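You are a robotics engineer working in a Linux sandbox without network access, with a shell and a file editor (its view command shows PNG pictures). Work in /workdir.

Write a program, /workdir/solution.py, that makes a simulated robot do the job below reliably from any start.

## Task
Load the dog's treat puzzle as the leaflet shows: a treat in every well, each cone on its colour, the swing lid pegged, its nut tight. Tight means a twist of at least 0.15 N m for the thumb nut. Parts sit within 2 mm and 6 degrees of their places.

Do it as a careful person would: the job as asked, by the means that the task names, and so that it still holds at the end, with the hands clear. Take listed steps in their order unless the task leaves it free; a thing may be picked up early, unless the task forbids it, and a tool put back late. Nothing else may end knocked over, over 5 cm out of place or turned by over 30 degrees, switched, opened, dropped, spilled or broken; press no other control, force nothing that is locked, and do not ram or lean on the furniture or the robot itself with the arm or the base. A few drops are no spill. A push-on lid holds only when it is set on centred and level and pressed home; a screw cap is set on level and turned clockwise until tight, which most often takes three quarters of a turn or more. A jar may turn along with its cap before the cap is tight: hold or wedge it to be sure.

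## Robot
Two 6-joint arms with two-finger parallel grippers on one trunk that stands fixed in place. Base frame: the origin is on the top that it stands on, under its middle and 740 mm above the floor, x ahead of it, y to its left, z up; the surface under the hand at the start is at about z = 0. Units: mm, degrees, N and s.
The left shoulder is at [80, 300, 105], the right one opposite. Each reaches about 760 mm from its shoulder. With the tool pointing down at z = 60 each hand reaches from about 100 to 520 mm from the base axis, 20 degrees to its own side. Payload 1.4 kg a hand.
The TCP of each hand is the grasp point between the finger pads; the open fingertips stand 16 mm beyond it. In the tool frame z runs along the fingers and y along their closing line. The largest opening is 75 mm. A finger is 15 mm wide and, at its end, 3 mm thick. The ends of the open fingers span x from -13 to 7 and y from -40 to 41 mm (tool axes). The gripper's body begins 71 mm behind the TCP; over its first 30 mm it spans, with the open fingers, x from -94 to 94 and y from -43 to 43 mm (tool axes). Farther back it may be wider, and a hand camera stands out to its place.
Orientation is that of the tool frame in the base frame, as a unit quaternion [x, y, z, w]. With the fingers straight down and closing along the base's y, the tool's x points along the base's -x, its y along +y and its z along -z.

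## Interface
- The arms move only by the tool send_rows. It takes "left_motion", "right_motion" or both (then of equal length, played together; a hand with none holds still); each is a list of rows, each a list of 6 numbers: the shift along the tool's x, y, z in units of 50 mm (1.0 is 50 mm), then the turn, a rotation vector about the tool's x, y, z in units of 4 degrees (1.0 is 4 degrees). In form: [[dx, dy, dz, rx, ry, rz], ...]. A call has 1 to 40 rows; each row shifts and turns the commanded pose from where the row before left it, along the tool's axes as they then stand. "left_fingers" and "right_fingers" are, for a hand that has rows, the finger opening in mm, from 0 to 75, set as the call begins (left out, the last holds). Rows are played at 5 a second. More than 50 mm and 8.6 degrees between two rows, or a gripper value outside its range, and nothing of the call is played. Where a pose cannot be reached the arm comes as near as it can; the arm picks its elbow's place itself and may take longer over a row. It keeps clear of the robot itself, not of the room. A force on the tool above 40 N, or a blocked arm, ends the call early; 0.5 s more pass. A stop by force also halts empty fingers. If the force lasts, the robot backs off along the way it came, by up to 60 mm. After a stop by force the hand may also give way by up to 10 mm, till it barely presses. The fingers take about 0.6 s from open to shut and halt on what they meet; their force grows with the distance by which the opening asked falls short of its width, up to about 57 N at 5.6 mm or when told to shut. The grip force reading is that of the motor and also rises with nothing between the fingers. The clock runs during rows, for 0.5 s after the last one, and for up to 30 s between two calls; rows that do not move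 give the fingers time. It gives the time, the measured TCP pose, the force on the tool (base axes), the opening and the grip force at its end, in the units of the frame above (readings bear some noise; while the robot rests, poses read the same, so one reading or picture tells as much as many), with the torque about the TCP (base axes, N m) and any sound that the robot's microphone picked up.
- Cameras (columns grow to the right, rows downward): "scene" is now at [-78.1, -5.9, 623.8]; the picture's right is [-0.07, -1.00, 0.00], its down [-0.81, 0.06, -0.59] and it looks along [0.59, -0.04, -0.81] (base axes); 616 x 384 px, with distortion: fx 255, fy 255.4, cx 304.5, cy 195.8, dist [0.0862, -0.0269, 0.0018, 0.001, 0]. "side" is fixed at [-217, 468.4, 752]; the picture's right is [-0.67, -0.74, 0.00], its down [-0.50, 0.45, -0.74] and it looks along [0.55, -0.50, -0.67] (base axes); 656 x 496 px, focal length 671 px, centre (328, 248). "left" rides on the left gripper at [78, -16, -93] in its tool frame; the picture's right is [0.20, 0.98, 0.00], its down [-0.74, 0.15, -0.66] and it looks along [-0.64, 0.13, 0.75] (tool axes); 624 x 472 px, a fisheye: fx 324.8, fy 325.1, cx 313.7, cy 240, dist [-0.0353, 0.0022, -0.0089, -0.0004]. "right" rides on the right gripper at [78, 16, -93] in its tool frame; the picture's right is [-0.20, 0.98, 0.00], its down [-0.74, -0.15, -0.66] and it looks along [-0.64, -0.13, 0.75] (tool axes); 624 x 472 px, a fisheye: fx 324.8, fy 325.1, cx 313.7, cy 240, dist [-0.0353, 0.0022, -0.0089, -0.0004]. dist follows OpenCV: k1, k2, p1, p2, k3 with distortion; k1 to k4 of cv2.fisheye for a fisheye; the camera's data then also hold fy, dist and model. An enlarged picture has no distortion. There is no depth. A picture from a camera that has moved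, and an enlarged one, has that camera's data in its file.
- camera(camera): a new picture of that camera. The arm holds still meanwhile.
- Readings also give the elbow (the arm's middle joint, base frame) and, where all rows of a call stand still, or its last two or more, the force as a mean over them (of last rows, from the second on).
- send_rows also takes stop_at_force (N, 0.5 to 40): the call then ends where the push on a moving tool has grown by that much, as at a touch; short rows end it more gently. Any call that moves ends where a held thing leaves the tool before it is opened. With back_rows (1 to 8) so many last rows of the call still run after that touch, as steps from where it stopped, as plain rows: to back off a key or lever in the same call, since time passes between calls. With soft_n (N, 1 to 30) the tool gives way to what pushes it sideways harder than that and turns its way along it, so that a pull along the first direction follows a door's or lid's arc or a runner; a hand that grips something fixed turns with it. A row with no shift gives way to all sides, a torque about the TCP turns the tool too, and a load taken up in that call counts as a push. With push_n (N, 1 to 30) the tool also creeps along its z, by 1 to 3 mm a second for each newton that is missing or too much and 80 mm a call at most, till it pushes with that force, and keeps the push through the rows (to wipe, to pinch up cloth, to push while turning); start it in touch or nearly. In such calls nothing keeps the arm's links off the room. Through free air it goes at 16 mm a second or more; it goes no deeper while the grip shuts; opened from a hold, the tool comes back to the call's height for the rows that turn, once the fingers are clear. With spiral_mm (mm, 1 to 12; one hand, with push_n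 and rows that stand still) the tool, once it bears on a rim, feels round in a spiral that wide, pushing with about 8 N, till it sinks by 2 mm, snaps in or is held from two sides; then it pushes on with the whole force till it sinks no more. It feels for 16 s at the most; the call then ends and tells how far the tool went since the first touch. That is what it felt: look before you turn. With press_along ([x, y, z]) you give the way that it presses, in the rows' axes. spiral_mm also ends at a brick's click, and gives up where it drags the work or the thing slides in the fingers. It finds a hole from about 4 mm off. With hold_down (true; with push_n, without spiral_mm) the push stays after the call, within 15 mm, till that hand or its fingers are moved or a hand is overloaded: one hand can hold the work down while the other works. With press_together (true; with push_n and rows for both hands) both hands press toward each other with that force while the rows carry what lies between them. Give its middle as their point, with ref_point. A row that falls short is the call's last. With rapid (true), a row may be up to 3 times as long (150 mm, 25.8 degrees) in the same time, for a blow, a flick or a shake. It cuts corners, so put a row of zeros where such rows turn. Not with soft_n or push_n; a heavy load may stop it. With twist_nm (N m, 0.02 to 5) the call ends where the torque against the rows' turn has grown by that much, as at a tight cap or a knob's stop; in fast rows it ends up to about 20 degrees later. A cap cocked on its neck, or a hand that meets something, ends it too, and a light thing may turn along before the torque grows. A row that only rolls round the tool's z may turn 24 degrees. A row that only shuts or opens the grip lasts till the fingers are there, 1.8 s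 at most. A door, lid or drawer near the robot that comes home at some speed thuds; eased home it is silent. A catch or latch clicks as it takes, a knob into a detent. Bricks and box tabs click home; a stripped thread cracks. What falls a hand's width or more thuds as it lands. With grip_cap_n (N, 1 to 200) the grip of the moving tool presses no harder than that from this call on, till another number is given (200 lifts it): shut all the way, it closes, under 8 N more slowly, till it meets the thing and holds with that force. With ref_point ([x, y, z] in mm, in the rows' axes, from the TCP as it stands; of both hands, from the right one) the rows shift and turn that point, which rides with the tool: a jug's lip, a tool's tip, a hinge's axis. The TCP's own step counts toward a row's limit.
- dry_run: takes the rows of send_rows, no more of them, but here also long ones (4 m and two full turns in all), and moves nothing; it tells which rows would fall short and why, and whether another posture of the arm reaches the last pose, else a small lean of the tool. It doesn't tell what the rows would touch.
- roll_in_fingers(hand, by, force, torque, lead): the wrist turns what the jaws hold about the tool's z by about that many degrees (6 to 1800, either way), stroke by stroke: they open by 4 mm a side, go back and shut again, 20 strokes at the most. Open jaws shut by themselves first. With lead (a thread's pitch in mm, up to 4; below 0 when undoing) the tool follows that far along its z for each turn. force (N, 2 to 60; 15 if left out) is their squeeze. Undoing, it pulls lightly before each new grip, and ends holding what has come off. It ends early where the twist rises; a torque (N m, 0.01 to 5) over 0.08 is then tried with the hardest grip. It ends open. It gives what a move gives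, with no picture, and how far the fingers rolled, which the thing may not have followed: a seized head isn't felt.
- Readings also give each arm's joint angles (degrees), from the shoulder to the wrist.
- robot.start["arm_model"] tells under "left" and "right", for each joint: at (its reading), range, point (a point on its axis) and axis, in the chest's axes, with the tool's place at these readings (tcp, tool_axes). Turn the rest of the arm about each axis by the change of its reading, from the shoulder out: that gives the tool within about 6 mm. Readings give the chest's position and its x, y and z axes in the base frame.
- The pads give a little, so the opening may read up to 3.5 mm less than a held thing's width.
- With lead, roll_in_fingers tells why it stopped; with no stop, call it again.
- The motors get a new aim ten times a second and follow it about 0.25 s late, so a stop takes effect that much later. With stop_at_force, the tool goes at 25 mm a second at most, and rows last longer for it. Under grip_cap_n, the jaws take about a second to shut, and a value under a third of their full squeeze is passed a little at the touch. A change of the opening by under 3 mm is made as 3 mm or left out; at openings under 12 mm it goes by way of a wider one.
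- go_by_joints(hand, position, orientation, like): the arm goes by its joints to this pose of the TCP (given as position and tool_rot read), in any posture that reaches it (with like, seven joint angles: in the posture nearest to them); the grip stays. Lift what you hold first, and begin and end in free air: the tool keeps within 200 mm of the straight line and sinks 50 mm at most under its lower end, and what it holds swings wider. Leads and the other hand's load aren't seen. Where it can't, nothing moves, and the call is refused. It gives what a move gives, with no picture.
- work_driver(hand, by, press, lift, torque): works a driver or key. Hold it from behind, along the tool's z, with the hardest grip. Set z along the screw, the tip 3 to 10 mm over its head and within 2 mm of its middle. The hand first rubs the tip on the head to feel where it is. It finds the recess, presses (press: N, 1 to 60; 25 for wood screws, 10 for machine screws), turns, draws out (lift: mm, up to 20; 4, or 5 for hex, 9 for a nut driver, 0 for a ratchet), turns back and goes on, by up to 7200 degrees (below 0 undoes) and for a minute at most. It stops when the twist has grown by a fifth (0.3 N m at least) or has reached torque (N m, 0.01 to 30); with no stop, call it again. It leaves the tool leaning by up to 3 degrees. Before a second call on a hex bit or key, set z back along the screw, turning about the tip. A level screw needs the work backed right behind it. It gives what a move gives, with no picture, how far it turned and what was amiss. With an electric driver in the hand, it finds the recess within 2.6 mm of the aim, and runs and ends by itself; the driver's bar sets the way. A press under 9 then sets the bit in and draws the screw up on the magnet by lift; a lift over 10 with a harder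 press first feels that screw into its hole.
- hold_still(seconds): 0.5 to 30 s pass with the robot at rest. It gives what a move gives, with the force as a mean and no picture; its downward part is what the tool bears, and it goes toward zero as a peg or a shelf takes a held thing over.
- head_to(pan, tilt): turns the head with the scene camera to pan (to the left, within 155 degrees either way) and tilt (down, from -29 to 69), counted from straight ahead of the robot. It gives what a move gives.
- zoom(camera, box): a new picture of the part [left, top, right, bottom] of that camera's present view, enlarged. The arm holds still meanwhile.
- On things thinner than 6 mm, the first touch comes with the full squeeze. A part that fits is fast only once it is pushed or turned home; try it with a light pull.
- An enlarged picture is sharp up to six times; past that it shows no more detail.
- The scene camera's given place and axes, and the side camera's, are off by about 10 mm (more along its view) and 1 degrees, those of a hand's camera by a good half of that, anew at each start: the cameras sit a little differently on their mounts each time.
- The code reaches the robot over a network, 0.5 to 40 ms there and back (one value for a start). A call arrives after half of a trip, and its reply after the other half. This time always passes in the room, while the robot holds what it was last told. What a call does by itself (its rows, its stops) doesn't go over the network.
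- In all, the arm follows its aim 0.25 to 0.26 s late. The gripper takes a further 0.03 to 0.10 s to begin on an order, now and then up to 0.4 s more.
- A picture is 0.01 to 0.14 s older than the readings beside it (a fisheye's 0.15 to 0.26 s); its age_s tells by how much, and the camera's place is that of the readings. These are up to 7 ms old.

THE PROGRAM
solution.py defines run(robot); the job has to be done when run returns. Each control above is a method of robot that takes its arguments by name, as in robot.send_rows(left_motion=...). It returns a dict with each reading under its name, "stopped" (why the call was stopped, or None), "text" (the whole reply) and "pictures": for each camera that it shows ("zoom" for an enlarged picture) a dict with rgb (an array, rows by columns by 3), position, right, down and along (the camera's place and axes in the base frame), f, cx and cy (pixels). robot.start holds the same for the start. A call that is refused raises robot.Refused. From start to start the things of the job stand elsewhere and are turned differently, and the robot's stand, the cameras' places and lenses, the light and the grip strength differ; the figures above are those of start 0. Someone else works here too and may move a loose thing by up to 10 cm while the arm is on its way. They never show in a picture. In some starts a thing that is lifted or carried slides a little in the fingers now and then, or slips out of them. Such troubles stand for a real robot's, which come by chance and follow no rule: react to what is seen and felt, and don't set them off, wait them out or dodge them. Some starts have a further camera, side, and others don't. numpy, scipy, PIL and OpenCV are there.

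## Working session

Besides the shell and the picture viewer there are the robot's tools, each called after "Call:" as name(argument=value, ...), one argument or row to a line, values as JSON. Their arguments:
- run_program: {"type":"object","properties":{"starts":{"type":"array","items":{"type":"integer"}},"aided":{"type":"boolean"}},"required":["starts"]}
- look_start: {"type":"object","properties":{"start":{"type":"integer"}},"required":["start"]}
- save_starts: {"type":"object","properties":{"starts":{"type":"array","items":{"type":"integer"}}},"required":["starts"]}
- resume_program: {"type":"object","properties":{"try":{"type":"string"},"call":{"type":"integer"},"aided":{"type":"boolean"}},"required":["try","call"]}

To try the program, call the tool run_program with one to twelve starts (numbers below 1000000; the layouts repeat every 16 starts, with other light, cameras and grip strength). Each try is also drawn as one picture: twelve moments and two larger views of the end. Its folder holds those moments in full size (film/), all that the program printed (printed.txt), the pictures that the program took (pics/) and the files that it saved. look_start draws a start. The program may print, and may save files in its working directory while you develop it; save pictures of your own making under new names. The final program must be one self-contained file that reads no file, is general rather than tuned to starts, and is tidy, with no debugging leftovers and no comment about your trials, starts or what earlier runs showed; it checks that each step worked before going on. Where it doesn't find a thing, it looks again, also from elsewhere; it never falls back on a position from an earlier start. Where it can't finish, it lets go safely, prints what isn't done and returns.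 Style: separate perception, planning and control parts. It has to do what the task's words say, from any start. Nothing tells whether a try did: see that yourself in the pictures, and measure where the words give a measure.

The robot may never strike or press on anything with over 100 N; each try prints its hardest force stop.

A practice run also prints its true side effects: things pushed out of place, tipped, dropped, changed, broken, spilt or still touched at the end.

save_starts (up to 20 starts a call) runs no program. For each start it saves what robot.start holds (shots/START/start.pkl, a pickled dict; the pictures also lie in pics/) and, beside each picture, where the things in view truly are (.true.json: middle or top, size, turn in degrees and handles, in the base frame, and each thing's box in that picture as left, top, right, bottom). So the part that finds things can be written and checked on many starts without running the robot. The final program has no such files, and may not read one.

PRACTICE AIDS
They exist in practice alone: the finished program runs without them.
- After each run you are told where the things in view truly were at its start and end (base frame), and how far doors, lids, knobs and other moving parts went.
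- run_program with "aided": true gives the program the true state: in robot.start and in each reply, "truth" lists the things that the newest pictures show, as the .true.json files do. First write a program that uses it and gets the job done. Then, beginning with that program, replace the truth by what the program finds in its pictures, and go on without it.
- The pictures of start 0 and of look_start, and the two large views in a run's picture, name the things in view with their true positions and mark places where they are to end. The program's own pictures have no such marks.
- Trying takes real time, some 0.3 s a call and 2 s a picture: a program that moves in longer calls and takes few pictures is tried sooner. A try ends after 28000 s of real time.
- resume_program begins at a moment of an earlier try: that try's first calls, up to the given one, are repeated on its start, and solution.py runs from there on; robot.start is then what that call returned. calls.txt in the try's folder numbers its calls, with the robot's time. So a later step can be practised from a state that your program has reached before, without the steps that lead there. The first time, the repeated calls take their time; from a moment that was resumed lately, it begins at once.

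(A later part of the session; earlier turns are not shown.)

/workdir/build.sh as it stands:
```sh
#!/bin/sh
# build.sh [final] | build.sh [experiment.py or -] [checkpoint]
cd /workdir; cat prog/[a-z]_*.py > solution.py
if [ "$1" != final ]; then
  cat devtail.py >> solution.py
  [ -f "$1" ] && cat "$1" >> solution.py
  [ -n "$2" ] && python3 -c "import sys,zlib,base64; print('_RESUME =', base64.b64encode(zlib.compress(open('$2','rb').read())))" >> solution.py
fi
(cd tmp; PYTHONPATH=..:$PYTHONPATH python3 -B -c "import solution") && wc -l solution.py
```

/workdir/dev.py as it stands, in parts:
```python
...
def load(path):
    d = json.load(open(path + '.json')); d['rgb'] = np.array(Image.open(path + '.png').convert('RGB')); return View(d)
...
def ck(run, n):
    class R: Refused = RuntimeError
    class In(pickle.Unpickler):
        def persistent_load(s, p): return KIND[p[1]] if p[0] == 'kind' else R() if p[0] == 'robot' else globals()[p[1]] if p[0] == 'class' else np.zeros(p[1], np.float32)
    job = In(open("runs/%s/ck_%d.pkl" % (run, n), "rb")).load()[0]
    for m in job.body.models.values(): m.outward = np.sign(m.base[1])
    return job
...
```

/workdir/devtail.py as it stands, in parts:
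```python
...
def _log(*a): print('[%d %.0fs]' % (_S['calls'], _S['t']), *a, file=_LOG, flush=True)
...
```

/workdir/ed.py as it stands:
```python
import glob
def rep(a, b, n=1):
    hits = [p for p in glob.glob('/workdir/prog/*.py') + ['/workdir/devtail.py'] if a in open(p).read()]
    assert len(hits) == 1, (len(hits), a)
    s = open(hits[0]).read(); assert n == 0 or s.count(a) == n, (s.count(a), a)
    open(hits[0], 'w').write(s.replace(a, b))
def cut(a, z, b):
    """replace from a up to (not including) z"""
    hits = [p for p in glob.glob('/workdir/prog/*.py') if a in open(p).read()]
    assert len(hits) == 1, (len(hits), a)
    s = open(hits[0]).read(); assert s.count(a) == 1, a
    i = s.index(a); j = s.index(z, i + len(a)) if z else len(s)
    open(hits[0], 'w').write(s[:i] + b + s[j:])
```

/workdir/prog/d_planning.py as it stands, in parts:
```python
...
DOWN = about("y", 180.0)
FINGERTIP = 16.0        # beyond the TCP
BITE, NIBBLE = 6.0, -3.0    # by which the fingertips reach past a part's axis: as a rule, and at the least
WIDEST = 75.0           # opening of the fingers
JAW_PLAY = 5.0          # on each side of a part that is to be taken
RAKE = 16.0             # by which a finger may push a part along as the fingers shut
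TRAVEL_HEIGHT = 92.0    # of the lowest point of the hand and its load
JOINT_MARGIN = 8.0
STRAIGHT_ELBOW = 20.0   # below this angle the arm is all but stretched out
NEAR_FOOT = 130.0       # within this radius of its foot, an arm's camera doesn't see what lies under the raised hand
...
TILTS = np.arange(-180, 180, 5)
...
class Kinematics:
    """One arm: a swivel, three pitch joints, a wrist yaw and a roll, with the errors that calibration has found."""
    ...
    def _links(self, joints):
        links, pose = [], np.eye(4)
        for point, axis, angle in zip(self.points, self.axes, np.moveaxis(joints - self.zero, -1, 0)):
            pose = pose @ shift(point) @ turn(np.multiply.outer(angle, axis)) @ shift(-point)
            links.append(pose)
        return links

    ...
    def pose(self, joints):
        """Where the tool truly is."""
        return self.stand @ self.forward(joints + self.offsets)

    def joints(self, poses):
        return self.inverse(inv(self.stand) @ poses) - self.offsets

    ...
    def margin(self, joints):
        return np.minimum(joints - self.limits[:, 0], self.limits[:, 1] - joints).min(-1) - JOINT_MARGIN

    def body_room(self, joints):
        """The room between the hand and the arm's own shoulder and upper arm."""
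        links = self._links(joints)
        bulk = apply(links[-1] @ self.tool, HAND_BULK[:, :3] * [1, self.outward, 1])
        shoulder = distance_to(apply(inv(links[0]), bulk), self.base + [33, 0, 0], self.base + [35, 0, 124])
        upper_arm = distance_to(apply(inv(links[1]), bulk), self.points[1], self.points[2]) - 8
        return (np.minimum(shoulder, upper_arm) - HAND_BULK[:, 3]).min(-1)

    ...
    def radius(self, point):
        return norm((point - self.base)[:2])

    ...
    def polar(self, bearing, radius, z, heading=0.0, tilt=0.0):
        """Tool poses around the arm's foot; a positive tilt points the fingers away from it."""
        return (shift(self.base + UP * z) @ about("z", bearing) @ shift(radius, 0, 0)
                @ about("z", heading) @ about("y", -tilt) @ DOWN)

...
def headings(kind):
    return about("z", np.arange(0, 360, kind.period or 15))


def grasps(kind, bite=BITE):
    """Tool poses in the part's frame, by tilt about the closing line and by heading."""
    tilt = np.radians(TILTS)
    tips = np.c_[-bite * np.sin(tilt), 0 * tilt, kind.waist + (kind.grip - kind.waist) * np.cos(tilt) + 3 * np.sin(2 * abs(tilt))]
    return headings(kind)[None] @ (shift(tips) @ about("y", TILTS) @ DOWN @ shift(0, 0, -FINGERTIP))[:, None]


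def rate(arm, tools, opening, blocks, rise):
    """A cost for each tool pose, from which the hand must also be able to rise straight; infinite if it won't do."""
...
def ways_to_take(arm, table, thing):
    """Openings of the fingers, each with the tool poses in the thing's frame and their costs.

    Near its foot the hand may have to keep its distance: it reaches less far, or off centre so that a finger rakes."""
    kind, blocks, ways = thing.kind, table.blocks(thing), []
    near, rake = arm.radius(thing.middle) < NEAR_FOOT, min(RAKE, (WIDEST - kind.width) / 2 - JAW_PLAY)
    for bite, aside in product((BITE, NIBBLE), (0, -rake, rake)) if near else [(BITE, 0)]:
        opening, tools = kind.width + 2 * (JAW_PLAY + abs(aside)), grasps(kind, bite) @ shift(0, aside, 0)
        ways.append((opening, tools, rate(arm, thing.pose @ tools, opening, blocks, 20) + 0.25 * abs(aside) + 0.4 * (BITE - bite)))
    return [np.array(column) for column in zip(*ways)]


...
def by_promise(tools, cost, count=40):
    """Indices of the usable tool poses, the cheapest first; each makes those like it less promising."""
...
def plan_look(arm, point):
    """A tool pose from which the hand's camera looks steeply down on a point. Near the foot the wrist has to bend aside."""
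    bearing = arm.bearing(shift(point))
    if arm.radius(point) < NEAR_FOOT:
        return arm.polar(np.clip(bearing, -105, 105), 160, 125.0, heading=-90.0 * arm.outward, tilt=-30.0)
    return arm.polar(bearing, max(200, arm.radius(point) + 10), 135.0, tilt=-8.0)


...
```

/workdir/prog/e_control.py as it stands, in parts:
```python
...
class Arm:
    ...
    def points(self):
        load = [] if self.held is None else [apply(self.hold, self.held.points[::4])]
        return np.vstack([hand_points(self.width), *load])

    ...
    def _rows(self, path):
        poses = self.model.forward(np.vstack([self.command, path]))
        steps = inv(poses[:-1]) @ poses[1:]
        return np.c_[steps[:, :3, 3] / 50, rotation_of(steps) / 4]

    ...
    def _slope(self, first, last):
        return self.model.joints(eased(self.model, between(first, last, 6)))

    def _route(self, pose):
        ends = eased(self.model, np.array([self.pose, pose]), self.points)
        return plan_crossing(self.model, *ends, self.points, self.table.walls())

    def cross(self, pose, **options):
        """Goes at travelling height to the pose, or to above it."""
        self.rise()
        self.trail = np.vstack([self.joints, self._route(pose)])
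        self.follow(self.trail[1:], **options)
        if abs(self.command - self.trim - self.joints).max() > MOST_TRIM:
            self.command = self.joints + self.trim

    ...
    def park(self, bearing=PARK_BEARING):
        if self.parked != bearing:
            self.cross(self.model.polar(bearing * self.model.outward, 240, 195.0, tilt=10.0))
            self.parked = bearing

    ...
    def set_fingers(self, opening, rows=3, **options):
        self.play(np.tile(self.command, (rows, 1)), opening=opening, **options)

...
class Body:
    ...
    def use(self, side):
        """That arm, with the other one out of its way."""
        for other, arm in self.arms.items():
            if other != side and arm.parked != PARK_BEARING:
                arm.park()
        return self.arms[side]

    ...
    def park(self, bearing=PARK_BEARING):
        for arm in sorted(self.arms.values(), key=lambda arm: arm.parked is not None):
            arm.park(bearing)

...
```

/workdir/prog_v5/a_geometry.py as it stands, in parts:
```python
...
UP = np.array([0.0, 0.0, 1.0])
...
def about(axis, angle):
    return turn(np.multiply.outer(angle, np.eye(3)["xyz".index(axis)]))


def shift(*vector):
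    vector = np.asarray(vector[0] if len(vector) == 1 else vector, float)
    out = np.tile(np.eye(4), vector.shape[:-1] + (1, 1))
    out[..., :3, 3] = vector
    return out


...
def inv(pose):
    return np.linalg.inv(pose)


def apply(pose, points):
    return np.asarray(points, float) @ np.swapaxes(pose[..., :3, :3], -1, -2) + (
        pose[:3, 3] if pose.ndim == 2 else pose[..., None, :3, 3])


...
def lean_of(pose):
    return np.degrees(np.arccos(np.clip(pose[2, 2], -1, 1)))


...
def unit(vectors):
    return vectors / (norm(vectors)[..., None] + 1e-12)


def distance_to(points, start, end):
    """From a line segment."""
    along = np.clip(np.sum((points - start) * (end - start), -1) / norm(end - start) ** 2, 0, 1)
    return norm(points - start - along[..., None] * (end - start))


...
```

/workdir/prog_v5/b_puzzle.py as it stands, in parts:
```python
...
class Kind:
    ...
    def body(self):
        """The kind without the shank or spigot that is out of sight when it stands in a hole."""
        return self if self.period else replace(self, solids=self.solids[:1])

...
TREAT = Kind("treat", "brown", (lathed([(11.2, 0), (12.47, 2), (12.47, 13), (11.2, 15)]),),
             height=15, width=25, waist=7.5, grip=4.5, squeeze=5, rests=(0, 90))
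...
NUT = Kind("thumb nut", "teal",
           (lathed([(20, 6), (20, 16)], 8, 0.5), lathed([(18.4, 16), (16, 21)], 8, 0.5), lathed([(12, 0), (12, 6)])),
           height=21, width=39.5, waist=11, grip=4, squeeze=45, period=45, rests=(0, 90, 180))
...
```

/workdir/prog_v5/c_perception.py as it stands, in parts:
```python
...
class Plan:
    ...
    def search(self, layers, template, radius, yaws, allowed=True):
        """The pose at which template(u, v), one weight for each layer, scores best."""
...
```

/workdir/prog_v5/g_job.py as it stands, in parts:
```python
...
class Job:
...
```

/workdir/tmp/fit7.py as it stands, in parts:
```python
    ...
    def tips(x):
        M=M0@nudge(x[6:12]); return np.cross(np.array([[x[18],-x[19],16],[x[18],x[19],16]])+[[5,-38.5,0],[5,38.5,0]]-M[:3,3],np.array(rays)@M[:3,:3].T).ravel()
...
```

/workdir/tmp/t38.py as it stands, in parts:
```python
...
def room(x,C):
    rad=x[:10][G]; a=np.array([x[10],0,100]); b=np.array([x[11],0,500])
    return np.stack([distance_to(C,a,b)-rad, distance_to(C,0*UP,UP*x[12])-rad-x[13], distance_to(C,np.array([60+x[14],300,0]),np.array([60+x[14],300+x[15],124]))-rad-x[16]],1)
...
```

```bash
cd /workdir; ls -la --time-style=full-iso exp | tail -12 | cut -c30-; cat exp/e17.py exp/e18.py exp/e16.py | head -80; grep -l "HAND_BULK\|body_room" tmp/*.py
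```

```text
3 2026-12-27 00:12:54.943146726 +0000 e18.py
1 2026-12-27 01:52:01.715336006 +0000 e19.py
2 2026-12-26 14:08:05.619536778 +0000 e2.py
6 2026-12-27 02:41:54.148571720 +0000 e20.py
7 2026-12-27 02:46:16.330669317 +0000 e21.py
0 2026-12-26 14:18:33.804098304 +0000 e3.py
8 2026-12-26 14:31:52.368131986 +0000 e4.py
1 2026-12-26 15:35:03.572291892 +0000 e5.py
7 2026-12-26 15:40:28.083778494 +0000 e6.py
0 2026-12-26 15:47:15.931193649 +0000 e7.py
5 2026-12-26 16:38:15.340067008 +0000 e8.py
9 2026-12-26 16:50:39.244483200 +0000 e9.py

def _run(robot):
    import re
    job = Job(robot); job.table.leaflet = shift(900, 0, 0); job.body.park(); rng = np.random.default_rng(1); out = []
    raw = robot._r
    for side, arm in job.body.arms.items():
        s = np.sign(arm.model.base[1]); m = arm.model; n = 0
        while n < (330 if side == 'left' else 120):
            r = rng.choice([rng.uniform(60, 160), rng.uniform(160, 330), rng.uniform(330, 560)])
            az = rng.uniform(-180, 180); tilt = rng.uniform(0, 60)
            p = shift(m.base + [r, 0, rng.choice([20, 20, 60, 110])]) @ about('z', az) @ about('y', tilt) @ about('z', rng.choice([0, 180, rng.uniform(-180, 180)])) @ DOWN
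            q = m.joints(p)
            if m.margin(q) < 0 or m.body_room(q) < 5: continue
            back = n % 3 == 2
            sweep = np.linspace(-146, -84, 32) if back else np.linspace(-55, -110, 32)
            way = np.tile(q, (32, 1)); way[:, 0] = s * sweep
            if back:
                via = np.array([0, -60, 25, 0, 90, 0.]); a = via.copy(); a[0] = arm.joints[0]; b = via.copy(); b[0] = way[0, 0]
                mid = arm.model.joints(m.polar(0, 168, 125.)); a = mid.copy(); a[0] = arm.joints[0]; b = mid.copy(); b[0] = way[0, 0]
                lead = np.vstack([np.linspace(a, b, 6), np.linspace(b, way[0], 4)[1:3]])
            else:
                lead = np.linspace(arm.joints, way[0], 10)[1:9]
            path = np.vstack([lead, way])
            try: t = raw.dry_run(**{side + '_motion': arm._rows(path).tolist()})['text']
            except robot.Refused as e: t = 'REFUSED %s' % e
            out.append((side, path, t)); n += 1
    _pk.dump(out, open('dry.pkl', 'wb'))

def _run(robot):
    job = Job(robot); T = job.table; T.leaflet = shift(900, 0, 0); job.body.face_table(); job.body.park(); out = []
    raw = robot._r
    T.walls = lambda: [post([0, 0, 0], 28, 200)]
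    tools = shift(9, 224, 0) @ grasps(TREAT)
    for side, arm in job.body.arms.items():
        m = arm.model; J = m.joints(tools)
        for i, k in np.ndindex(J.shape[:2]):
            if abs(TILTS[i]) > 65 or m.margin(J[i, k]) < -5 or m.body_room(J[i, k]) < -12: continue
            if side == 'right' and (TILTS[i] % 10 or k % 2): continue
            route = arm._route(tools[i, k])
            way = np.vstack([route[::-1 - len(route) // 30][::-1], arm._slope(m.pose(route[-1]), tools[i, k])[:-1], J[i, k]])
            try: t = raw.dry_run(**{side + '_motion': arm._rows(way).tolist()})['text']
            except robot.Refused as e: t = 'REFUSED %s' % e
            out.append((side, i, k, way, t))
    _pk.dump(out, open('dry.pkl', 'wb'))

def _run(robot):
    job = Job(robot); job.table.leaflet = shift(900, 0, 0)
    for side, arm in job.body.arms.items():
        def probe(tag):
            v = arm.raw_look(); _log(side, tag, 'tool', (inv(arm.reading) @ v.pose)[:3, 3].round(2).tolist(), 'base', (v.eye - (arm.reading @ shift(77.5, -16 * np.sign(arm.model.base[1]), -93.3))[:3, 3]).round(2).tolist())
        probe('first')
        s = np.sign(arm.model.base[1])
        for b, r, h in [(0, 300, 0), (0, 300, 0), (0, 300, 60), (0, 300, -60), (-30, 390, 0), (40, 230, 0), (0, 300, 0)]:
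            p = arm.model.polar(b * s, r, 130.0, h)
            arm.cross(p); probe('crossed'); arm.settle(p, 5); probe('settled %d %d %d' % (b, r, h))
        _r = robot.hold_still(seconds=5); arm._note(_r); probe('held')
        arm.park()
tmp/ed21.py
tmp/edit1.py
tmp/edit6.py
tmp/edit7.py
tmp/t23.py
tmp/t34.py
tmp/t36.py
tmp/t38.py
tmp/u1.py
tmp/u2.py
tmp/u3.py
tmp/v2.py
```

```bash
cd /workdir; cat > exp/e22.py <<'E'
def _run(robot):
    job = Job(robot); job.table.leaflet = shift(900, 0, 0); job.body.park(); raw = robot._r; out = []
    arm = job.body.arms['left']; m = arm.model; arm.cross(m.polar(30, 260, 150.)); rng = np.random.default_rng(2); ways = []
    while len(ways) < 260:
        az = rng.uniform(-180, 180); tilt = rng.uniform(0, 45); z = rng.choice([20, 20, 25, 40, 70, 110, 130])
        R = about('z', az) @ about('y', tilt) @ about('z', -az + rng.uniform(-180, 180)) @ DOWN
        P = shift(m.base + UP * z) @ about('z', 30) @ shift(np.arange(300, 30, -3.)[:, None] * [1, 0, 0]) @ R
        q = m.joints(P); ok = m.margin(q) > -6; room = m.body_room(q)
        end = min(np.argmax(room < -22) if (room < -22).any() else len(q), np.argmax(~ok[40:]) + 40 if (~ok[40:]).any() else len(q))
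        if end < 30 or not ok[end - 28:end].all() or room[end - 1] > 12 or room[end - 28] < 30: continue
        ways.append(np.vstack([np.linspace(arm.joints, q[end - 28], 10)[1:9], q[end - 28:end]]))
    for opening in (75, 42, 22):
        arm.set_fingers(opening, rows=6)
        for way in ways:
            try: t = raw.dry_run(left_motion=arm._rows(way).tolist())['text']
            except robot.Refused as e: t = 'REFUSED %s' % e
            out.append((opening, way, t))
    _pk.dump(out, open('dry.pkl', 'wb'))
E
./build.sh exp/e22.py
```

```text
2027 solution.py
```

Call:
run_program(
  starts=[72],
)

```text
start 72: the program ran to its end; ended at 47 s after 786 calls; force stops 0; side effects: none; picture: runs/040_start72/film.png
truly, at the start (base frame, mm): puzzle board middle [239.0, -91.0, 33.0], turned -162.0 degrees; round dog treat middle [291.0, 235.0, 12.0], turned 11.0 degrees; round dog treat middle [78.0, 159.0, 8.0], turned 65.0 degrees; round dog treat middle [9.0, 224.0, 8.0], turned -172.0 degrees; round dog treat middle [433.0, 192.0, 8.0], turned -158.0 degrees; round dog treat middle [288.0, 195.0, 12.0], turned -90.0 degrees; red hiding cone middle [385.0, 306.0, 24.0], turned 71.0 degrees; yellow hiding cone middle [355.0, 199.0, 24.0], turned -158.0 degrees; green hiding cone middle [246.0, 148.0, 24.0], turned 90.0 degrees; swing lid middle [360.0, -355.0, 10.0], turned -90.0 degrees; spacer ring middle [290.0, -275.0, 9.0], turned -90.0 degrees; locking peg middle [255.0, -375.0, 25.0], turned -90.0 degrees; locking peg middle [255.0, -437.0, 25.0], turned -90.0 degrees; thumb nut middle [200.0, -334.0, 15.0], turned 99.0 degrees; treat puzzle parts tray middle [300.0, 235.0, 6.0], turned -90.0 degrees; treat puzzle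 parts tray middle [300.0, -355.0, 9.0], turned -90.0 degrees
truly, at the end (base frame, mm): puzzle board middle [239.0, -91.0, 33.0], turned -162.0 degrees; round dog treat middle [291.0, 235.0, 12.0], turned 11.0 degrees; round dog treat middle [78.0, 159.0, 8.0], turned 65.0 degrees; round dog treat middle [9.0, 224.0, 8.0], turned -172.0 degrees; round dog treat middle [433.0, 192.0, 8.0], turned -158.0 degrees; round dog treat middle [288.0, 195.0, 12.0], turned -90.0 degrees; red hiding cone middle [385.0, 306.0, 24.0], turned 71.0 degrees; yellow hiding cone middle [355.0, 199.0, 24.0], turned -158.0 degrees; green hiding cone middle [246.0, 148.0, 24.0], turned 90.0 degrees; swing lid middle [360.0, -355.0, 10.0], turned -90.0 degrees; spacer ring middle [290.0, -275.0, 9.0], turned -90.0 degrees; locking peg middle [255.0, -375.0, 25.0], turned -90.0 degrees; locking peg middle [255.0, -437.0, 25.0], turned -90.0 degrees; thumb nut middle [200.0, -334.0, 15.0], turned 99.0 degrees; teal t-shirt middle [134.0, 546.0, 46.0], its own corners (two of the hem, then the upper outer ends) [[91.0, 448.0, 2.0], [110.0, 480.0, 1.0], [174.0, 450.0, 30.0], [159.0, 450.0, 4.0]], the middle of its top edge [155.0, 605.0, 79.0], 13% lying open; treat puzzle parts tray middle [300.0, 235.0, 6.0], turned -90.0 degrees
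```

```bash
cd /workdir; cat > tmp/v3.py <<'E'
exec(open('dev.py').read())
import re
from scipy.optimize import least_squares
D=pickle.load(open('runs/040_start72/dry.pkl','rb'))
m=ck('036_start72',252).body.models['left']
R={}
for o,way,t in D:
    b=re.search(r'fall short: row ([\d, ]+)',t); b=[int(x) for x in b.group(1).split(',') if x.strip()] if b else []
    b=[x for x in b if x>8]; by=re.search(r'short by ([\d.]+) mm',t)
    R.setdefault(o,[]).append((way,b[0]-1 if b else None,t))
n=len(R[75]); print(n,[sum(r[1] is not None for r in R[o]) for o in R], sum('REFUSED' in d[2] for d in D), sum('body' in d[2] for d in D))
for o in R:
    v=np.array([m.body_room(w[b]) for w,b,t in R[o] if b is not None and 'body' in t]); print(o,np.percentile(v,[0,5,25,50,75,90,95,100]))
d=np.array([(R[75][i][1] or 36)-(R[22][i][1] or 36) for i in range(n)]); print(np.bincount(d+3))
d=np.array([(R[75][i][1] or 36)-(R[42][i][1] or 36) for i in range(n)]); print(np.bincount(d+3))
pickle.dump(R,open('tmp/R.pkl','wb'))
E
PYTHONPATH=.:$PYTHONPATH python tmp/v3.py
```

```text
260 [244, 187, 132] 0 563
75 [-21.89 -12.38  -6.93  -4.39   2.23  10.39  15.88  35.13]
42 [-21.99 -21.3  -15.15  -7.96  -4.15   2.29   9.12  34.08]
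22 [-21.93 -18.81 -12.25  -7.27  -3.62   2.35   7.97  34.08]Traceback (most recent call last):
  File "/workdir/tmp/v3.py", line 14, in <module>
    d=np.array([(R[75][i][1] or 36)-(R[22][i][1] or 36) for i in range(n)]); print(np.bincount(d+3))
                                                                                   ~~~~~~~~~~~^^^^^
ValueError: 'list' argument must have no negative elements
```

```bash
cd /workdir; cat > tmp/v4.py <<'E'
exec(open('dev.py').read())
from scipy.optimize import least_squares
R=pickle.load(open('tmp/R.pkl','rb')); m=ck('036_start72',252).body.models['left']
O=[];Q=[];hit=[]
for o in R:
    for w,b,t in R[o]:
        if b is not None and 'body' not in t: continue
        O.append(o); Q.append(w[-1] if b is None else w[b-1]); hit.append(b is not None)
O=np.array(O);Q=np.array(Q);hit=np.array(hit)
L=m._links(Q); T=L[-1]@m.tool; A=inv(L[0])@T; B=inv(L[1])@T
d=np.array([(R[75][i][1] or 36)-(R[22][i][1] or 36) for i in range(260)]); print(np.unique(d,return_counts=True))
def room(p,each=False):
    S=p[:7]; ua=p[7]; cam=p[8:12]; sym=p[12:].reshape(-1,4); out=[]
    pts=[(np.tile(cam[:3],(len(O),1)),cam[3])]
    for (x,y,z,r),k in zip(sym,K):
        for s in (-1,1): pts.append((np.c_[x+0*O,s*(y+k*O/2),z+0*O],r))
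    for P,r in pts:
        a=apply(A,P[:,None])[:,0]; b=apply(B,P[:,None])[:,0]
        s1=distance_to(a,m.base+[S[0],0,S[1]],m.base+[S[2],0,S[3]]); s2=distance_to(b,m.points[1],m.points[2])-ua
        out.append(np.minimum(s1,s2)-r)
    return np.array(out) if each else np.min(out,0)
def res(p,p0):
    r=room(p); return np.r_[np.where(hit,r,np.minimum(r,0)),0.03*(p-p0)]
rng=np.random.default_rng(0)
for K,init in (([0,0],[[-7,46,-60,54],[-49,21,-86,80]]),([1,0],[[-7,9,-60,54],[-49,21,-86,80]]),([1,0,0],[[-7,9,-50,54],[-49,21,-86,80],[0,20,-90,65]]),([1,0,-1],[[-7,9,-50,54],[-49,21,-86,80],[0,50,-75,45]]),([1,0,-1,1],[[-7,9,-50,54],[-49,21,-86,80],[0,50,-75,45],[0,3,0,40]])):
    best=None
    for k in range(8):
        p0=np.r_[33,0,35,124,0,0,0,8,77,-19,-109,54,np.ravel(init)].astype(float)
        s=least_squares(res,p0+(k>0)*rng.normal(0,7,len(p0)),args=(p0,),loss='soft_l1',f_scale=2,max_nfev=60)
        if best is None or s.cost<best.cost: best=s
    r=res(best.x,p0)[:len(O)]; print(K,round(best.cost),np.percentile(r[hit],[0,2,10,50,90,98,100])); print(best.x[:12].round(),best.x[12:].reshape(-1,4).round(), np.bincount(room(best.x,True).argmin(0)[hit]))
E
time PYTHONPATH=.:$PYTHONPATH python tmp/v4.py; cat prog/a_geometry.py
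```

```text
"""Loads the dog's treat puzzle: treats, swing lid, pegs, spacer, thumb nut and cones, in the leaflet's order."""
from contextlib import suppress
from dataclasses import dataclass, field, replace
from functools import partial
from itertools import product

import cv2
import numpy as np
from scipy.ndimage import gaussian_filter1d
from scipy.spatial.transform import Rotation

# ======================================================================================================================
# Geometry. Poses are 4 x 4 matrices; lengths are in mm and angles in degrees.
# ======================================================================================================================

UP = np.array([0.0, 0.0, 1.0])


def turn(vector):
    """The pose, or stack of poses, that turns about the origin by a rotation vector."""
    vector = np.asarray(vector, float)
    out = np.tile(np.eye(4), vector.shape[:-1] + (1, 1))
    out[..., :3, :3] = Rotation.from_rotvec(vector.reshape(-1, 3), degrees=True).as_matrix().reshape(out[..., :3, :3].shape)
    return out


def about(axis, angle):
    return turn(np.multiply.outer(angle, np.eye(3)["xyz".index(axis)]))


def shift(*vector):
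    vector = np.asarray(vector[0] if len(vector) == 1 else vector, float)
    out = np.tile(np.eye(4), vector.shape[:-1] + (1, 1))
    out[..., :3, 3] = vector
    return out


def pose_of(axes, position):
    out = shift(position)
    out[:3, :3] = Rotation.from_matrix(np.asarray(axes, float).T).as_matrix()
    return out


def nudge(six):
    return shift(six[:3]) @ turn(six[3:6])


def moved(pose, six):
    """The pose shifted, and turned about its own origin, along the axes that it is given in."""
    out = turn(six[3:6]) @ pose
    out[:3, 3] = pose[:3, 3] + six[:3]
    return out


def rotation_of(pose):
    return Rotation.from_matrix(pose[..., :3, :3]).as_rotvec(degrees=True)


def gap(target, pose):
    """The six numbers with which moved() takes the pose to the target."""
    return np.r_[target[:3, 3] - pose[:3, 3], rotation_of(target[:3, :3] @ pose[:3, :3].T)]


def between(first, last, count):
    return np.array([moved(first, gap(last, first) * k / count) for k in range(1, count + 1)])


def inv(pose):
    return np.linalg.inv(pose)


def apply(pose, points):
    return np.asarray(points, float) @ np.swapaxes(pose[..., :3, :3], -1, -2) + (
        pose[:3, 3] if pose.ndim == 2 else pose[..., None, :3, 3])


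def yaw_of(pose):
    return np.degrees(np.arctan2(pose[1, 0], pose[0, 0]))


def lean_of(pose):
    return np.degrees(np.arccos(np.clip(pose[2, 2], -1, 1)))


def norm(vectors):
    return np.linalg.norm(vectors, axis=-1)


def unit(vectors):
    return vectors / (norm(vectors)[..., None] + 1e-12)


def distance_to(points, start, end):
    """From a line segment."""
    along = np.clip(np.sum((points - start) * (end - start), -1) / norm(end - start) ** 2, 0, 1)
    return norm(points - start - along[..., None] * (end - start))


def wrap(angle, period=360):
    return (angle + period / 2) % period - period / 2


def ramp(x, zero, one):
    return np.clip((x - zero) / (one - zero), 0, 1)


def solve(residuals, spread, scale=None, start=0.0, rounds=5):
    """Least squares, each unknown expected within its spread of zero; residuals far beyond scale are ignored."""
    prior = np.diag(1 / np.asarray(spread, float) ** 2)
    x = np.zeros(len(prior)) + start
    for _ in range(rounds):
        r = residuals(x)
        jacobian = np.stack([(residuals(x + step) - r) / 1e-3 for step in 1e-3 * np.eye(len(x))], 1)
        weight = np.ones(len(r)) if scale is None else 1 / (scale * (1 + (r / scale) ** 2)) ** 2
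        x -= np.linalg.solve(jacobian.T @ (jacobian * weight[:, None]) + prior, jacobian.T @ (weight * r) + prior @ x)
    return x, residuals(x)

Traceback (most recent call last):
  File "/workdir/tmp/v4.py", line 3, in <module>
    R=pickle.load(open('tmp/R.pkl','rb')); m=ck('036_start72',252).body.models['left']
                  ~~~~^^^^^^^^^^^^^^^^^^
FileNotFoundError: [Errno 2] No such file or directory: 'tmp/R.pkl'

real	0m0.566s
user	0m0.700s
sys	0m0.056s
```

```bash
cd /workdir; sed -i '/np.bincount/d' tmp/v3.py; PYTHONPATH=.:$PYTHONPATH python tmp/v3.py; time PYTHONPATH=.:$PYTHONPATH python tmp/v4.py
```

```text
260 [244, 187, 132] 0 563
75 [-21.89 -12.38  -6.93  -4.39   2.23  10.39  15.88  35.13]
42 [-21.99 -21.3  -15.15  -7.96  -4.15   2.29   9.12  34.08]
22 [-21.93 -18.81 -12.25  -7.27  -3.62   2.35   7.97  34.08]
(array([-14, -13, -12, -11, -10,  -9,  -8,  -7,  -6,  -5,  -4,  -3,  -2,  -1,   0,   2]), array([ 1,  1,  1,  2, 16, 15, 19, 33, 44, 17, 13,  8,  5,  5, 78,  2]))
[0, 0] 3225 [-12.02  -8.76  -5.1    0.49   7.37  10.72  15.84]
[ 221.   90.   48.  262.    0.   -0.   -0.   54.   16.   -3. -129.    5.] [[ -28.   14. -120.   12.]
 [ -55.  -14. -156.   12.]] [ 21 112 112 164 154]
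[1, 0] 3946 [-15.75  -8.46  -5.06   0.66   8.19  17.12  32.92]
[ 134.   76.  151.   54.    0.    0.   -0.   71.   88.  -21. -115.  -15.] [[-20. -12. -63.  18.]
 [-72.  10. -84.  18.]] [147 138 154  39  85]
[1, 0, 0] 3965 [-20.45 -10.72  -4.91   0.64   9.02  15.6   30.02]
[ 128.   57.  166.  -79.   -0.    0.    0.   58.   89.  -21. -114.   -2.] [[-17.  -8. -61.  26.]
 [-73. -20. -67.  19.]
 [-31.  38. -88.  -0.]] [149 126 169  73  27   2  17]
[1, 0, -1] 4428 [-16.56  -7.78  -5.31   0.5    9.34  19.37  35.63]
[  69.    4.   52.  144.   -0.   -0.   -0.   10.   59.  -15. -103.   47.] [[-21. -12. -69.  51.]
 [-67.  81. -74.  13.]
 [  9.  89. -74.  10.]] [190 106 140  26  64  12  25]
[1, 0, -1, 1] 3867 [-22.16 -12.41  -5.55   0.62   7.16  15.13  37.61]
[ 106.   27.   29.   33.   -0.   -0.   -0.   35.   87.  -21. -114.   22.] [[ -25.  -11.  -65.   54.]
 [-108.   47.  -68.   28.]
 [ -17.   28.  -73.   42.]
 [  12.    8.   -0.    8.]] [157 109 186  11  33   4  24  20  19]
real	1m9.269s
user	2m16.625s
sys	0m0.049s
```

```bash
cd /workdir; cat > exp/e20.py <<'E'
def _resumed(robot, job):
    import re
    T = job.table; th = [t for t in T.loose if t.kind is TREAT][0]; out = []
    side = 'left'; arm = job.body.use(side); m = arm.model
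    arm.cross(plan_look(m, th.middle), opening=75)
    br = Kinematics.body_room
    def dry(way, **k): return robot._r.dry_run(**{side + '_motion': arm._rows(way + arm.trim).tolist()}, **k)['text']
    Kinematics.body_room = lambda s, j: br(s, j) + 22
    A, G, c = ways_to_take(m, T, th); G = th.pose @ G
    Kinematics.body_room = br
    _log('count', np.isfinite(c).sum((1, 2)))
    first = True
    for opening in (35, 67):
        arm.set_fingers(opening, rows=6)
        for i in np.argwhere(np.isfinite(c)):
            i = tuple(i); tool = G[i]; z = tool[:3, 2]; az = round(np.degrees(np.arctan2(-z[1], -z[0])))
            if A[i[0]] != opening or (opening == 67 and i[0] > 2): continue
            route = arm._route(tool); slope = arm._slope(m.pose(route[-1]), tool)
            r = route[::-1 - len(route) // 30][::-1]
            way = np.vstack([r, slope, m.joints(tool)])
            txt = dry(way)
            bad = re.search(r'fall short: row ([\d, ]+)', txt); bad = [int(x) - len(r) for x in bad.group(1).split(',')] if bad else []
            by = re.search(r'short by ([\d.]+) mm', txt); ok = None
            if not bad:
                inward = unit((m.base - tool[:3, 3]) * [1, 1, 0])
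                ok = [int('fall short' not in dry(np.vstack([way, m.joints(shift(d) @ tool)]))) for d in (5 * inward, 10 * inward, 15 * inward, 12 * UP, 25 * UP, 12 * UP + 5 * inward)]
                if first:
                    first = False
                    try: _log('with fingers', dry(np.vstack([way, m.joints(shift(5 * inward) @ tool)]), left_fingers=75)[:200])
                    except robot.Refused as e: _log('refused', e)
            j = m.joints(tool)
            _log(side, i[0], TILTS[i[1]], 'az', az, 'c', round(c[i], 1), j.round(), 'room', m.body_room(j).round(1), bad, by and by.group(1), 'NOPOSE' if 'no clear' in txt else '', ok)
E
./build.sh exp/e20.py runs/036_start72/ck_252.pkl
```

```text
2042 solution.py
```

Call:
resume_program(
  try="036_start72",
  call=252,
)

```text
start 72: the program ran to its end; ended at 388 s after 216 calls; force stops 0; side effects: none; picture: runs/041_start72/film.png
truly, at the start (base frame, mm): puzzle board middle [239.0, -91.0, 33.0], turned -162.0 degrees; round dog treat middle [291.0, 235.0, 12.0], turned 11.0 degrees; round dog treat middle [78.0, 159.0, 8.0], turned 65.0 degrees; round dog treat middle [9.0, 224.0, 8.0], turned -172.0 degrees; round dog treat middle [433.0, 192.0, 8.0], turned -158.0 degrees; round dog treat middle [288.0, 195.0, 12.0], turned -90.0 degrees; red hiding cone middle [385.0, 306.0, 24.0], turned 71.0 degrees; yellow hiding cone middle [355.0, 199.0, 24.0], turned -158.0 degrees; green hiding cone middle [246.0, 148.0, 24.0], turned 90.0 degrees; swing lid middle [360.0, -355.0, 10.0], turned -90.0 degrees; spacer ring middle [290.0, -275.0, 9.0], turned -90.0 degrees; locking peg middle [255.0, -375.0, 25.0], turned -90.0 degrees; locking peg middle [255.0,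 -437.0, 25.0], turned -90.0 degrees; thumb nut middle [200.0, -334.0, 15.0], turned 99.0 degrees; treat puzzle parts tray middle [300.0, 235.0, 6.0], turned -90.0 degrees; treat puzzle parts tray middle [300.0, -355.0, 9.0], turned -90.0 degrees
truly, at the end (base frame, mm): puzzle board middle [239.0, -91.0, 33.0], turned -162.0 degrees; round dog treat middle [299.0, -29.0, 17.0], turned -85.0 degrees; round dog treat middle [154.0, -75.0, 17.0], turned 33.0 degrees; round dog treat middle [9.0, 224.0, 8.0], turned -172.0 degrees; round dog treat middle [203.0, -140.0, 17.0], turned -133.0 degrees; round dog treat middle [227.0, -51.0, 17.0], turned -125.0 degrees; red hiding cone middle [385.0, 306.0, 24.0], turned 71.0 degrees; yellow hiding cone middle [355.0, 199.0, 24.0], turned -159.0 degrees; green hiding cone middle [246.0, 148.0, 24.0], turned 90.0 degrees; swing lid middle [360.0, -355.0, 10.0], turned -90.0 degrees; spacer ring middle [290.0, -275.0, 9.0], turned -90.0 degrees; locking peg middle [255.0, -375.0, 25.0], turned -90.0 degrees; locking peg middle [255.0, -437.0, 25.0], turned -90.0 degrees; thumb nut middle [200.0, -334.0, 15.0], turned 99.0 degrees; treat puzzle parts tray middle [300.0, -355.0, 9.0], turned -90.0 degrees; treat puzzle parts tray middle [300.0, 235.0, 6.0], turned -90.0 degrees
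```

```bash
cd /workdir; grep "count\|with fingers\|refused" runs/041_start72/trace.txt | cut -c1-300; grep "\] left" runs/041_start72/trace.txt | grep -v "None$" | cut -d']' -f2- | cut -c1-140; echo; grep "\] left" runs/041_start72/trace.txt | grep "None$" | grep -v NOPOSE | cut -d']' -f2- | cut -c1-140
```

```text
[254 370s] count [39 58 45 45 62 50]
[255 375s] with fingers left hand would fall short: row 16 (row 16: the arm would meet the robot's body; short by 5.0 mm and 0.0 degrees; no clear posture reaches the last pose from here; it does with the tool turned by [11.
 left 3 40 az -165 c 14.4 [149.  14. 133.  71.  98. -11.] room -7.0 [] None  [0, 0, 0, 0, 0, 0]
 left 3 40 az -150 c 16.3 [139.  16. 131.  72.  94.  -7.] room -2.6 [] None  [1, 0, 0, 0, 0, 0]
 left 2 40 az -165 c 13.3 [144.  14. 134.  71. 100. -15.] room -3.0 [] None  [0, 0, 0, 1, 1, 1]
 left 2 40 az -150 c 13.2 [135.  16. 132.  72.  97. -10.] room -2.8 [] None  [0, 0, 0, 0, 0, 0]

 left 2 30 az 165 c 14.6 [161.  -3. 144.  65. 104. -29.] room -8.0 [3, 4, 5, 6, 7] 5.0  None
```

```bash
cd /workdir; cat > tmp/e2.py <<'E'
from ed import *
rep('''RAKE = 16.0             # by which a finger may push a part along as the fingers shut
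''','''RAKE = 16.0             # by which a finger may push a part along as the fingers shut
SLANT = 12.0            # by which they may tip it
''')
rep('''def grasps(kind, bite=BITE):''','''def grasps(kind, bite=BITE, slant=0.0):''')
rep('''    return headings(kind)[None] @ (shift(tips) @ about("y", TILTS) @ DOWN @ shift(0, 0, -FINGERTIP))[:, None]
''','''    tips[:, 2] += kind.width / 4 * abs(np.radians(slant))
    return headings(kind)[None] @ (shift(tips) @ about("x", slant) @ about("y", TILTS) @ DOWN @ shift(0, 0, -FINGERTIP))[:, None]
''')
cut('''    Near its foot the hand may have''','''    return [np.array(column) for column in zip(*ways)]''','''    Near its foot the hand may have to keep its distance: it reaches less far, slants away, or rakes the thing out."""
    kind, blocks, ways = thing.kind, table.blocks(thing), []
    rake = min(RAKE, (WIDEST - kind.width) / 2 - JAW_PLAY)
    shifts = product((BITE, NIBBLE), ((0, 0), (-rake, 0), (rake, 0), (0, -SLANT), (0, SLANT)))
    for bite, (aside, slant) in shifts if arm.radius(thing.middle) < NEAR_FOOT else [(BITE, (0, 0))]:
        opening, tools = kind.width + 2 * (JAW_PLAY + abs(aside)), grasps(kind, bite, slant) @ shift(0, aside, 0)
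        cost = rate(arm, thing.pose @ tools, opening, blocks, 20) + 0.25 * abs(aside) + 0.3 * abs(slant) + 0.4 * (BITE - bite)
        ways.append((opening, tools, cost))
''')
E
PYTHONPATH=.:$PYTHONPATH python tmp/e2.py
python - <<'E'
s=open('/workdir/exp/e20.py').read()
s=s.replace("br(s, j) + 22","br(s, j)").replace("for opening in (35, 67):","for opening in (35,):").replace("if A[i[0]] != opening or (opening == 67 and i[0] > 2): continue","if i[0] % 5 < 3 or -125 < az < -40: continue")
open('/workdir/exp/e20.py','w').write(s)
E
./build.sh exp/e20.py runs/036_start72/ck_252.pkl
```

```text
2046 solution.py
```

Call:
resume_program(
  try="036_start72",
  call=252,
)

```text
start 72: the program ran to its end; ended at 380 s after 129 calls; force stops 0; side effects: none; picture: runs/042_start72/film.png
truly, at the start (base frame, mm): puzzle board middle [239.0, -91.0, 33.0], turned -162.0 degrees; round dog treat middle [291.0, 235.0, 12.0], turned 11.0 degrees; round dog treat middle [78.0, 159.0, 8.0], turned 65.0 degrees; round dog treat middle [9.0, 224.0, 8.0], turned -172.0 degrees; round dog treat middle [433.0, 192.0, 8.0], turned -158.0 degrees; round dog treat middle [288.0, 195.0, 12.0], turned -90.0 degrees; red hiding cone middle [385.0, 306.0, 24.0], turned 71.0 degrees; yellow hiding cone middle [355.0, 199.0, 24.0], turned -158.0 degrees; green hiding cone middle [246.0, 148.0, 24.0], turned 90.0 degrees; swing lid middle [360.0, -355.0, 10.0], turned -90.0 degrees; spacer ring middle [290.0, -275.0, 9.0], turned -90.0 degrees; locking peg middle [255.0, -375.0, 25.0], turned -90.0 degrees; locking peg middle [255.0, -437.0, 25.0], turned -90.0 degrees; thumb nut middle [200.0, -334.0, 15.0], turned 99.0 degrees; treat puzzle parts tray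 middle [300.0, 235.0, 6.0], turned -90.0 degrees; treat puzzle parts tray middle [300.0, -355.0, 9.0], turned -90.0 degrees
truly, at the end (base frame, mm): puzzle board middle [239.0, -91.0, 33.0], turned -162.0 degrees; round dog treat middle [299.0, -29.0, 17.0], turned -85.0 degrees; round dog treat middle [154.0, -75.0, 17.0], turned 33.0 degrees; round dog treat middle [9.0, 224.0, 8.0], turned -172.0 degrees; round dog treat middle [203.0, -140.0, 17.0], turned -133.0 degrees; round dog treat middle [227.0, -51.0, 17.0], turned -125.0 degrees; red hiding cone middle [385.0, 306.0, 24.0], turned 71.0 degrees; yellow hiding cone middle [355.0, 199.0, 24.0], turned -159.0 degrees; green hiding cone middle [246.0, 148.0, 24.0], turned 90.0 degrees; swing lid middle [360.0, -355.0, 10.0], turned -90.0 degrees; spacer ring middle [290.0, -275.0, 9.0], turned -90.0 degrees; locking peg middle [255.0, -375.0, 25.0], turned -90.0 degrees; locking peg middle [255.0, -437.0, 25.0], turned -90.0 degrees; thumb nut middle [200.0, -334.0, 15.0], turned 99.0 degrees; treat puzzle parts tray middle [300.0, -355.0, 9.0], turned -90.0 degrees; treat puzzle parts tray middle [300.0, 235.0, 6.0], turned -90.0 degrees
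```

```bash
cd /workdir; grep "count\|with fingers\|refused" runs/042_start72/trace.txt | cut -c1-300; grep "\] left" runs/042_start72/trace.txt | cut -d']' -f2- | cut -c1-140
```

```text
[254 370s] count [11 24 17 13 20 16 26 25 18 22]
[255 375s] with fingers every row is in reach
 left 3 15 az -127 c 28.4 [132.  -9. 142.  67.  86. -33.] room -4.1 [6, 7] 5.0 NOPOSE None
 left 3 20 az -150 c 21.8 [143.  -6. 142.  68.  90. -37.] room -3.4 [] None  [1, 0, 0, 1, 0, 0]
 left 3 20 az -135 c 26.9 [135.  -4. 140.  68.  87. -31.] room -3.1 [5, 6, 7] 8.0 NOPOSE None
 left 3 25 az -156 c 17.7 [146.  -1. 140.  69.  92. -34.] room 0.9 [] None  [1, 0, 0, 1, 0, 0]
 left 3 25 az -141 c 25.5 [137.   1. 138.  69.  89. -28.] room -1.6 [7] 7.0 NOPOSE None
 left 3 30 az -160 c 16.1 [148.   4. 138.  70.  94. -32.] room 5.1 [] None  [1, 0, 0, 1, 0, 0]
 left 3 30 az -145 c 24.7 [139.   6. 136.  70.  90. -27.] room 0.2 [] None  [0, 0, 0, 0, 0, 0]
 left 3 35 az -163 c 18.7 [150.   9. 137.  71.  95. -29.] room 7.2 [] None  [1, 0, 0, 0, 0, 0]
 left 3 35 az -148 c 26.1 [141.  11. 134.  72.  92. -25.] room 2.3 [] None  [1, 0, 0, 0, 0, 0]
 left 3 35 az -133 c 34.4 [132.  12. 133.  72.  88. -20.] room -2.1 [] None  [0, 0, 0, 0, 0, 0]
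 left 4 15 az -127 c 25.9 [115.  -9. 141.  66.  91.  29.] room 7.1 [4, 5, 6, 7] 18.0 NOPOSE None
 left 4 25 az -129 c 20.4 [120.   2. 137.  69.  91.  20.] room 19.4 [3, 4, 5, 6, 7] 4.0 NOPOSE None
 left 4 30 az -154 c 22.3 [136.   6. 136.  69.  97.   9.] room -3.7 [6, 7] 4.0 NOPOSE None
 left 4 30 az -139 c 12.4 [127.   7. 135.  70.  94.  14.] room 9.8 [4, 5, 6] 14.0 NOPOSE None
 left 4 35 az -151 c 18.6 [136.  11. 134.  71.  97.   9.] room 2.0 [4, 5, 6, 7] 4.0 NOPOSE None
 left 4 35 az -136 c 12.9 [126.  12. 133.  72.  93.  14.] room 14.4 [4, 5, 6] 14.0 NOPOSE None
 left 8 15 az -127 c 28.8 [133.  -9. 141.  67.  86. -33.] room -4.0 [4, 5, 6, 7] 10.0 NOPOSE None
 left 8 20 az -150 c 23.2 [144.  -6. 141.  68.  90. -36.] room -0.6 [] None  [1, 1, 0, 1, 0, 0]
 left 8 20 az -135 c 27.8 [135.  -4. 139.  68.  87. -30.] room -2.5 [5, 7] 13.0 NOPOSE None
 left 8 25 az -156 c 17.5 [147.  -1. 139.  69.  92. -33.] room 4.4 [] None  [1, 0, 0, 1, 0, 1]
 left 8 25 az -141 c 26.6 [138.   1. 137.  69.  89. -28.] room -0.5 [7] 6.0 NOPOSE None
 left 8 30 az -160 c 17.2 [149.   4. 138.  70.  93. -31.] room 7.9 [] None  [1, 0, 0, 1, 0, 1]
 left 8 30 az -145 c 25.0 [140.   6. 135.  70.  90. -26.] room 1.8 [] None  [0, 0, 0, 0, 0, 0]
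 left 8 30 az -130 c 33.7 [131.   8. 134.  71.  87. -21.] room -3.5 [7] 5.0 NOPOSE None
 left 8 35 az -178 c 25.4 [161.   7. 139.  70.  98. -33.] room -1.2 [] None  [1, 1, 0, 0, 0, 0]
 left 8 35 az -163 c 18.6 [151.   9. 136.  71.  95. -29.] room 8.4 [] None  [1, 1, 0, 1, 0, 0]
 left 8 35 az -148 c 23.3 [142.  11. 133.  72.  91. -24.] room 4.4 [] None  [1, 0, 0, 0, 0, 0]
 left 8 35 az -133 c 31.7 [132.  13. 132.  72.  88. -20.] room 0.8 [] None  [1, 0, 0, 0, 0, 0]
 left 9 15 az -127 c 27.5 [115.  -8. 141.  66.  91.  29.] room 9.4 [3, 4, 5, 6, 7] 4.0 NOPOSE None
 left 9 25 az -144 c 23.9 [128.   2. 136.  68.  94.  14.] room 7.1 [4, 5, 6] 13.0 NOPOSE None
 left 9 25 az -129 c 13.5 [119.   3. 136.  69.  91.  20.] room 20.9 [3, 4, 5, 6] 4.0 NOPOSE None
 left 9 30 az -154 c 23.3 [136.   6. 135.  69.  97.   9.] room -0.7 [6, 7] 15.0 NOPOSE None
 left 9 30 az -139 c 15.4 [127.   8. 134.  70.  94.  14.] room 12.3 [4, 5, 6] 14.0 NOPOSE None
 left 9 35 az -151 c 18.9 [136.  12. 132.  71.  97.   9.] room 5.5 [5, 6] 15.0 NOPOSE None
 left 9 35 az -136 c 15.7 [126.  13. 131.  72.  93.  13.] room 17.3 [4, 5, 6] 14.0 NOPOSE None
```

```bash
cd /workdir; cat > tmp/u2.py <<'E'
exec(open('dev.py').read())
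for run,n,side,kind in (('035_start56',204,'left',TREAT),('035_start54',428,'right',NUT),('032_start45',423,'right',NUT),('036_start59',164,'left',TREAT),('036_start70',323,'right',NUT)):
    job=ck(run,n); T=job.table; m=job.body.models[side]
    th=min([t for t in T.loose if t.kind is kind],key=lambda t:m.radius(t.middle))
    A,G,c=ways_to_take(m,T,th); G=th.pose@G
    print(run,th.middle,round(m.radius(th.middle)),round(lean_of(th.pose)),np.isfinite(c).sum((1,2)), c.min((1,2)))
    c[[1,2,6,7]]=np.inf
    for i in list(by_promise(G,c))[:5]:
        j=m.joints(G[i]); z=G[i][:3,2]
        print('  ',i[0],TILTS[i[1]],'az',round(np.degrees(np.arctan2(-z[1],-z[0]))),round(c[i],1),j.round(),m.body_room(j).round(1),m.margin(j).round(1))
E
PYTHONPATH=.:$PYTHONPATH python tmp/u2.py; ls shots | wc -l; cat > tmp/v5.py <<'E'
import json,glob,numpy as np
for s in range(16):
    f=glob.glob('/workdir/shots/%d/pics/*scene.true.json'%s)
    if not f: continue
    seen={}
    for g in glob.glob('/workdir/shots/%d/pics/*.true.json'%s):
        d=json.load(open(g)); d=d if isinstance(d,list) else d.get('things',d)
        for t in d:
            p=t.get('middle') or t.get('top')
            if p is None: continue
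            r=min(np.hypot(p[0]-60,p[1]-300),np.hypot(p[0]-60,p[1]+300))
            if r<150: seen[(t['name'],round(p[0]),round(p[1]))]=round(r)
    print(s,seen)
E
python tmp/v5.py
```

```text
035_start56 [  8.23 225.57   7.5 ] 91 0 [14 22 18 11 21 17 26 23 16 24] [11.61 12.61 18.53 16.22  9.15 14.62 15.43 21.37 16.33 12.07]
   4 30 az -121 9.2 [117.   7. 135.  71.  90.  20.] 24.6 9.5
   4 25 az -111 9.5 [109.   1. 137.  69.  87.  26.] 15.6 11.0
   4 30 az -136 11.9 [126.   7. 135.  70.  93.  14.] 12.0 9.8
   4 30 az -106 9.6 [108.   6. 135.  70.  86.  25.] 20.5 9.5
   0 35 az -72 12.9 [ 90.   7. 138.  69.  76.  16.] 10.7 11.1
035_start54 [ 147.71 -241.7    10.5 ] 105 0 [13 15 12 12 10 15 14 13 12 12] [ 6.21 11.39  6.76  6.51 12.14  9.15 14.08  9.98  9.97 14.92]
   0 30 az 11 6.2 [ 21.   9. 133.  69.  85.  10.] 16.2 11.0
   3 20 az 40 6.5 [ 31.   1. 136.  67.  93.  24.] 29.4 12.5
   0 35 az 11 7.0 [ 21.  14. 131.  71.  84.   9.] 19.7 8.8
   4 25 az 77 12.1 [ 62.   1. 139.  68.  97. -39.] 5.2 11.6
   0 40 az -34 12.8 [ -7.  12. 138.  68.  73.  23.] 5.9 11.8
032_start45 [ 148.82 -269.83   10.5 ] 94 0 [10  7 10  8  5 11 10 11  8  6] [ 9.77 17.61 10.86  9.67 15.18 11.97 17.64 13.54 12.65 17.71]
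   3 30 az 27 9.7 [ 19.   9. 134.  69.  93.  16.] 19.2 10.7
   0 35 az -38 9.8 [-16.   7. 139.  67.  76.  18.] 9.3 13.2
   0 35 az 7 10.5 [ 12.  13. 133.  70.  86.   4.] 6.6 10.4
   0 30 az -38 10.0 [-14.   1. 141.  65.  77.  20.] 5.0 14.6
   3 25 az -14 11.8 [ -5.   1. 139.  67.  84.  35.] 6.2 12.6
036_start59 [141.99 333.52   7.5 ] 88 0 [15 26 25 19 24 22 32 28 21 28] [ 6.65  8.89 14.4  11.56  8.15  9.9  12.2  16.25 14.14 11.12]
   0 35 az 57 6.7 [-43.  11. 135.  69.  82.  14.] 21.7 11.0
   4 25 az 33 8.2 [-33.   3. 137.  68.  90.  29.] 19.8 11.8
   4 30 az 7 10.5 [-18.   9. 134.  70.  95.  17.] 17.0 10.5
   0 40 az 72 9.2 [-53.  14. 135.  69.  78.  17.] 18.5 10.6
   3 25 az -9 11.6 [  1.   1. 139.  68.  93. -32.] 7.2 12.0
036_start70 [ 148.62 -242.4    10.5 ] 106 0 [14 15 12 12 10 15 16 14 12 14] [ 6.16 11.33  6.64  6.44 12.07  8.96 14.04  9.98  9.97 14.86]
   0 30 az 10 6.2 [ 21.   9. 133.  69.  85.  10.] 16.4 10.8
   3 20 az 40 6.4 [ 31.   1. 136.  68.  93.  24.] 29.4 12.3
   0 35 az 10 7.0 [ 21.  14. 131.  71.  84.   9.] 19.9 8.6
   4 25 az 76 12.1 [ 61.   1. 138.  69.  97. -39.] 5.4 11.5
   0 25 az 10 6.6 [ 22.   4. 136.  67.  85.  11.] 12.6 12.9
16
0 {}
1 {}
2 {}
3 {}
4 {}
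5 {}
6 {}
7 {}
8 {}
9 {}
10 {}
11 {}
12 {}
13 {}
14 {}
15 {}
```

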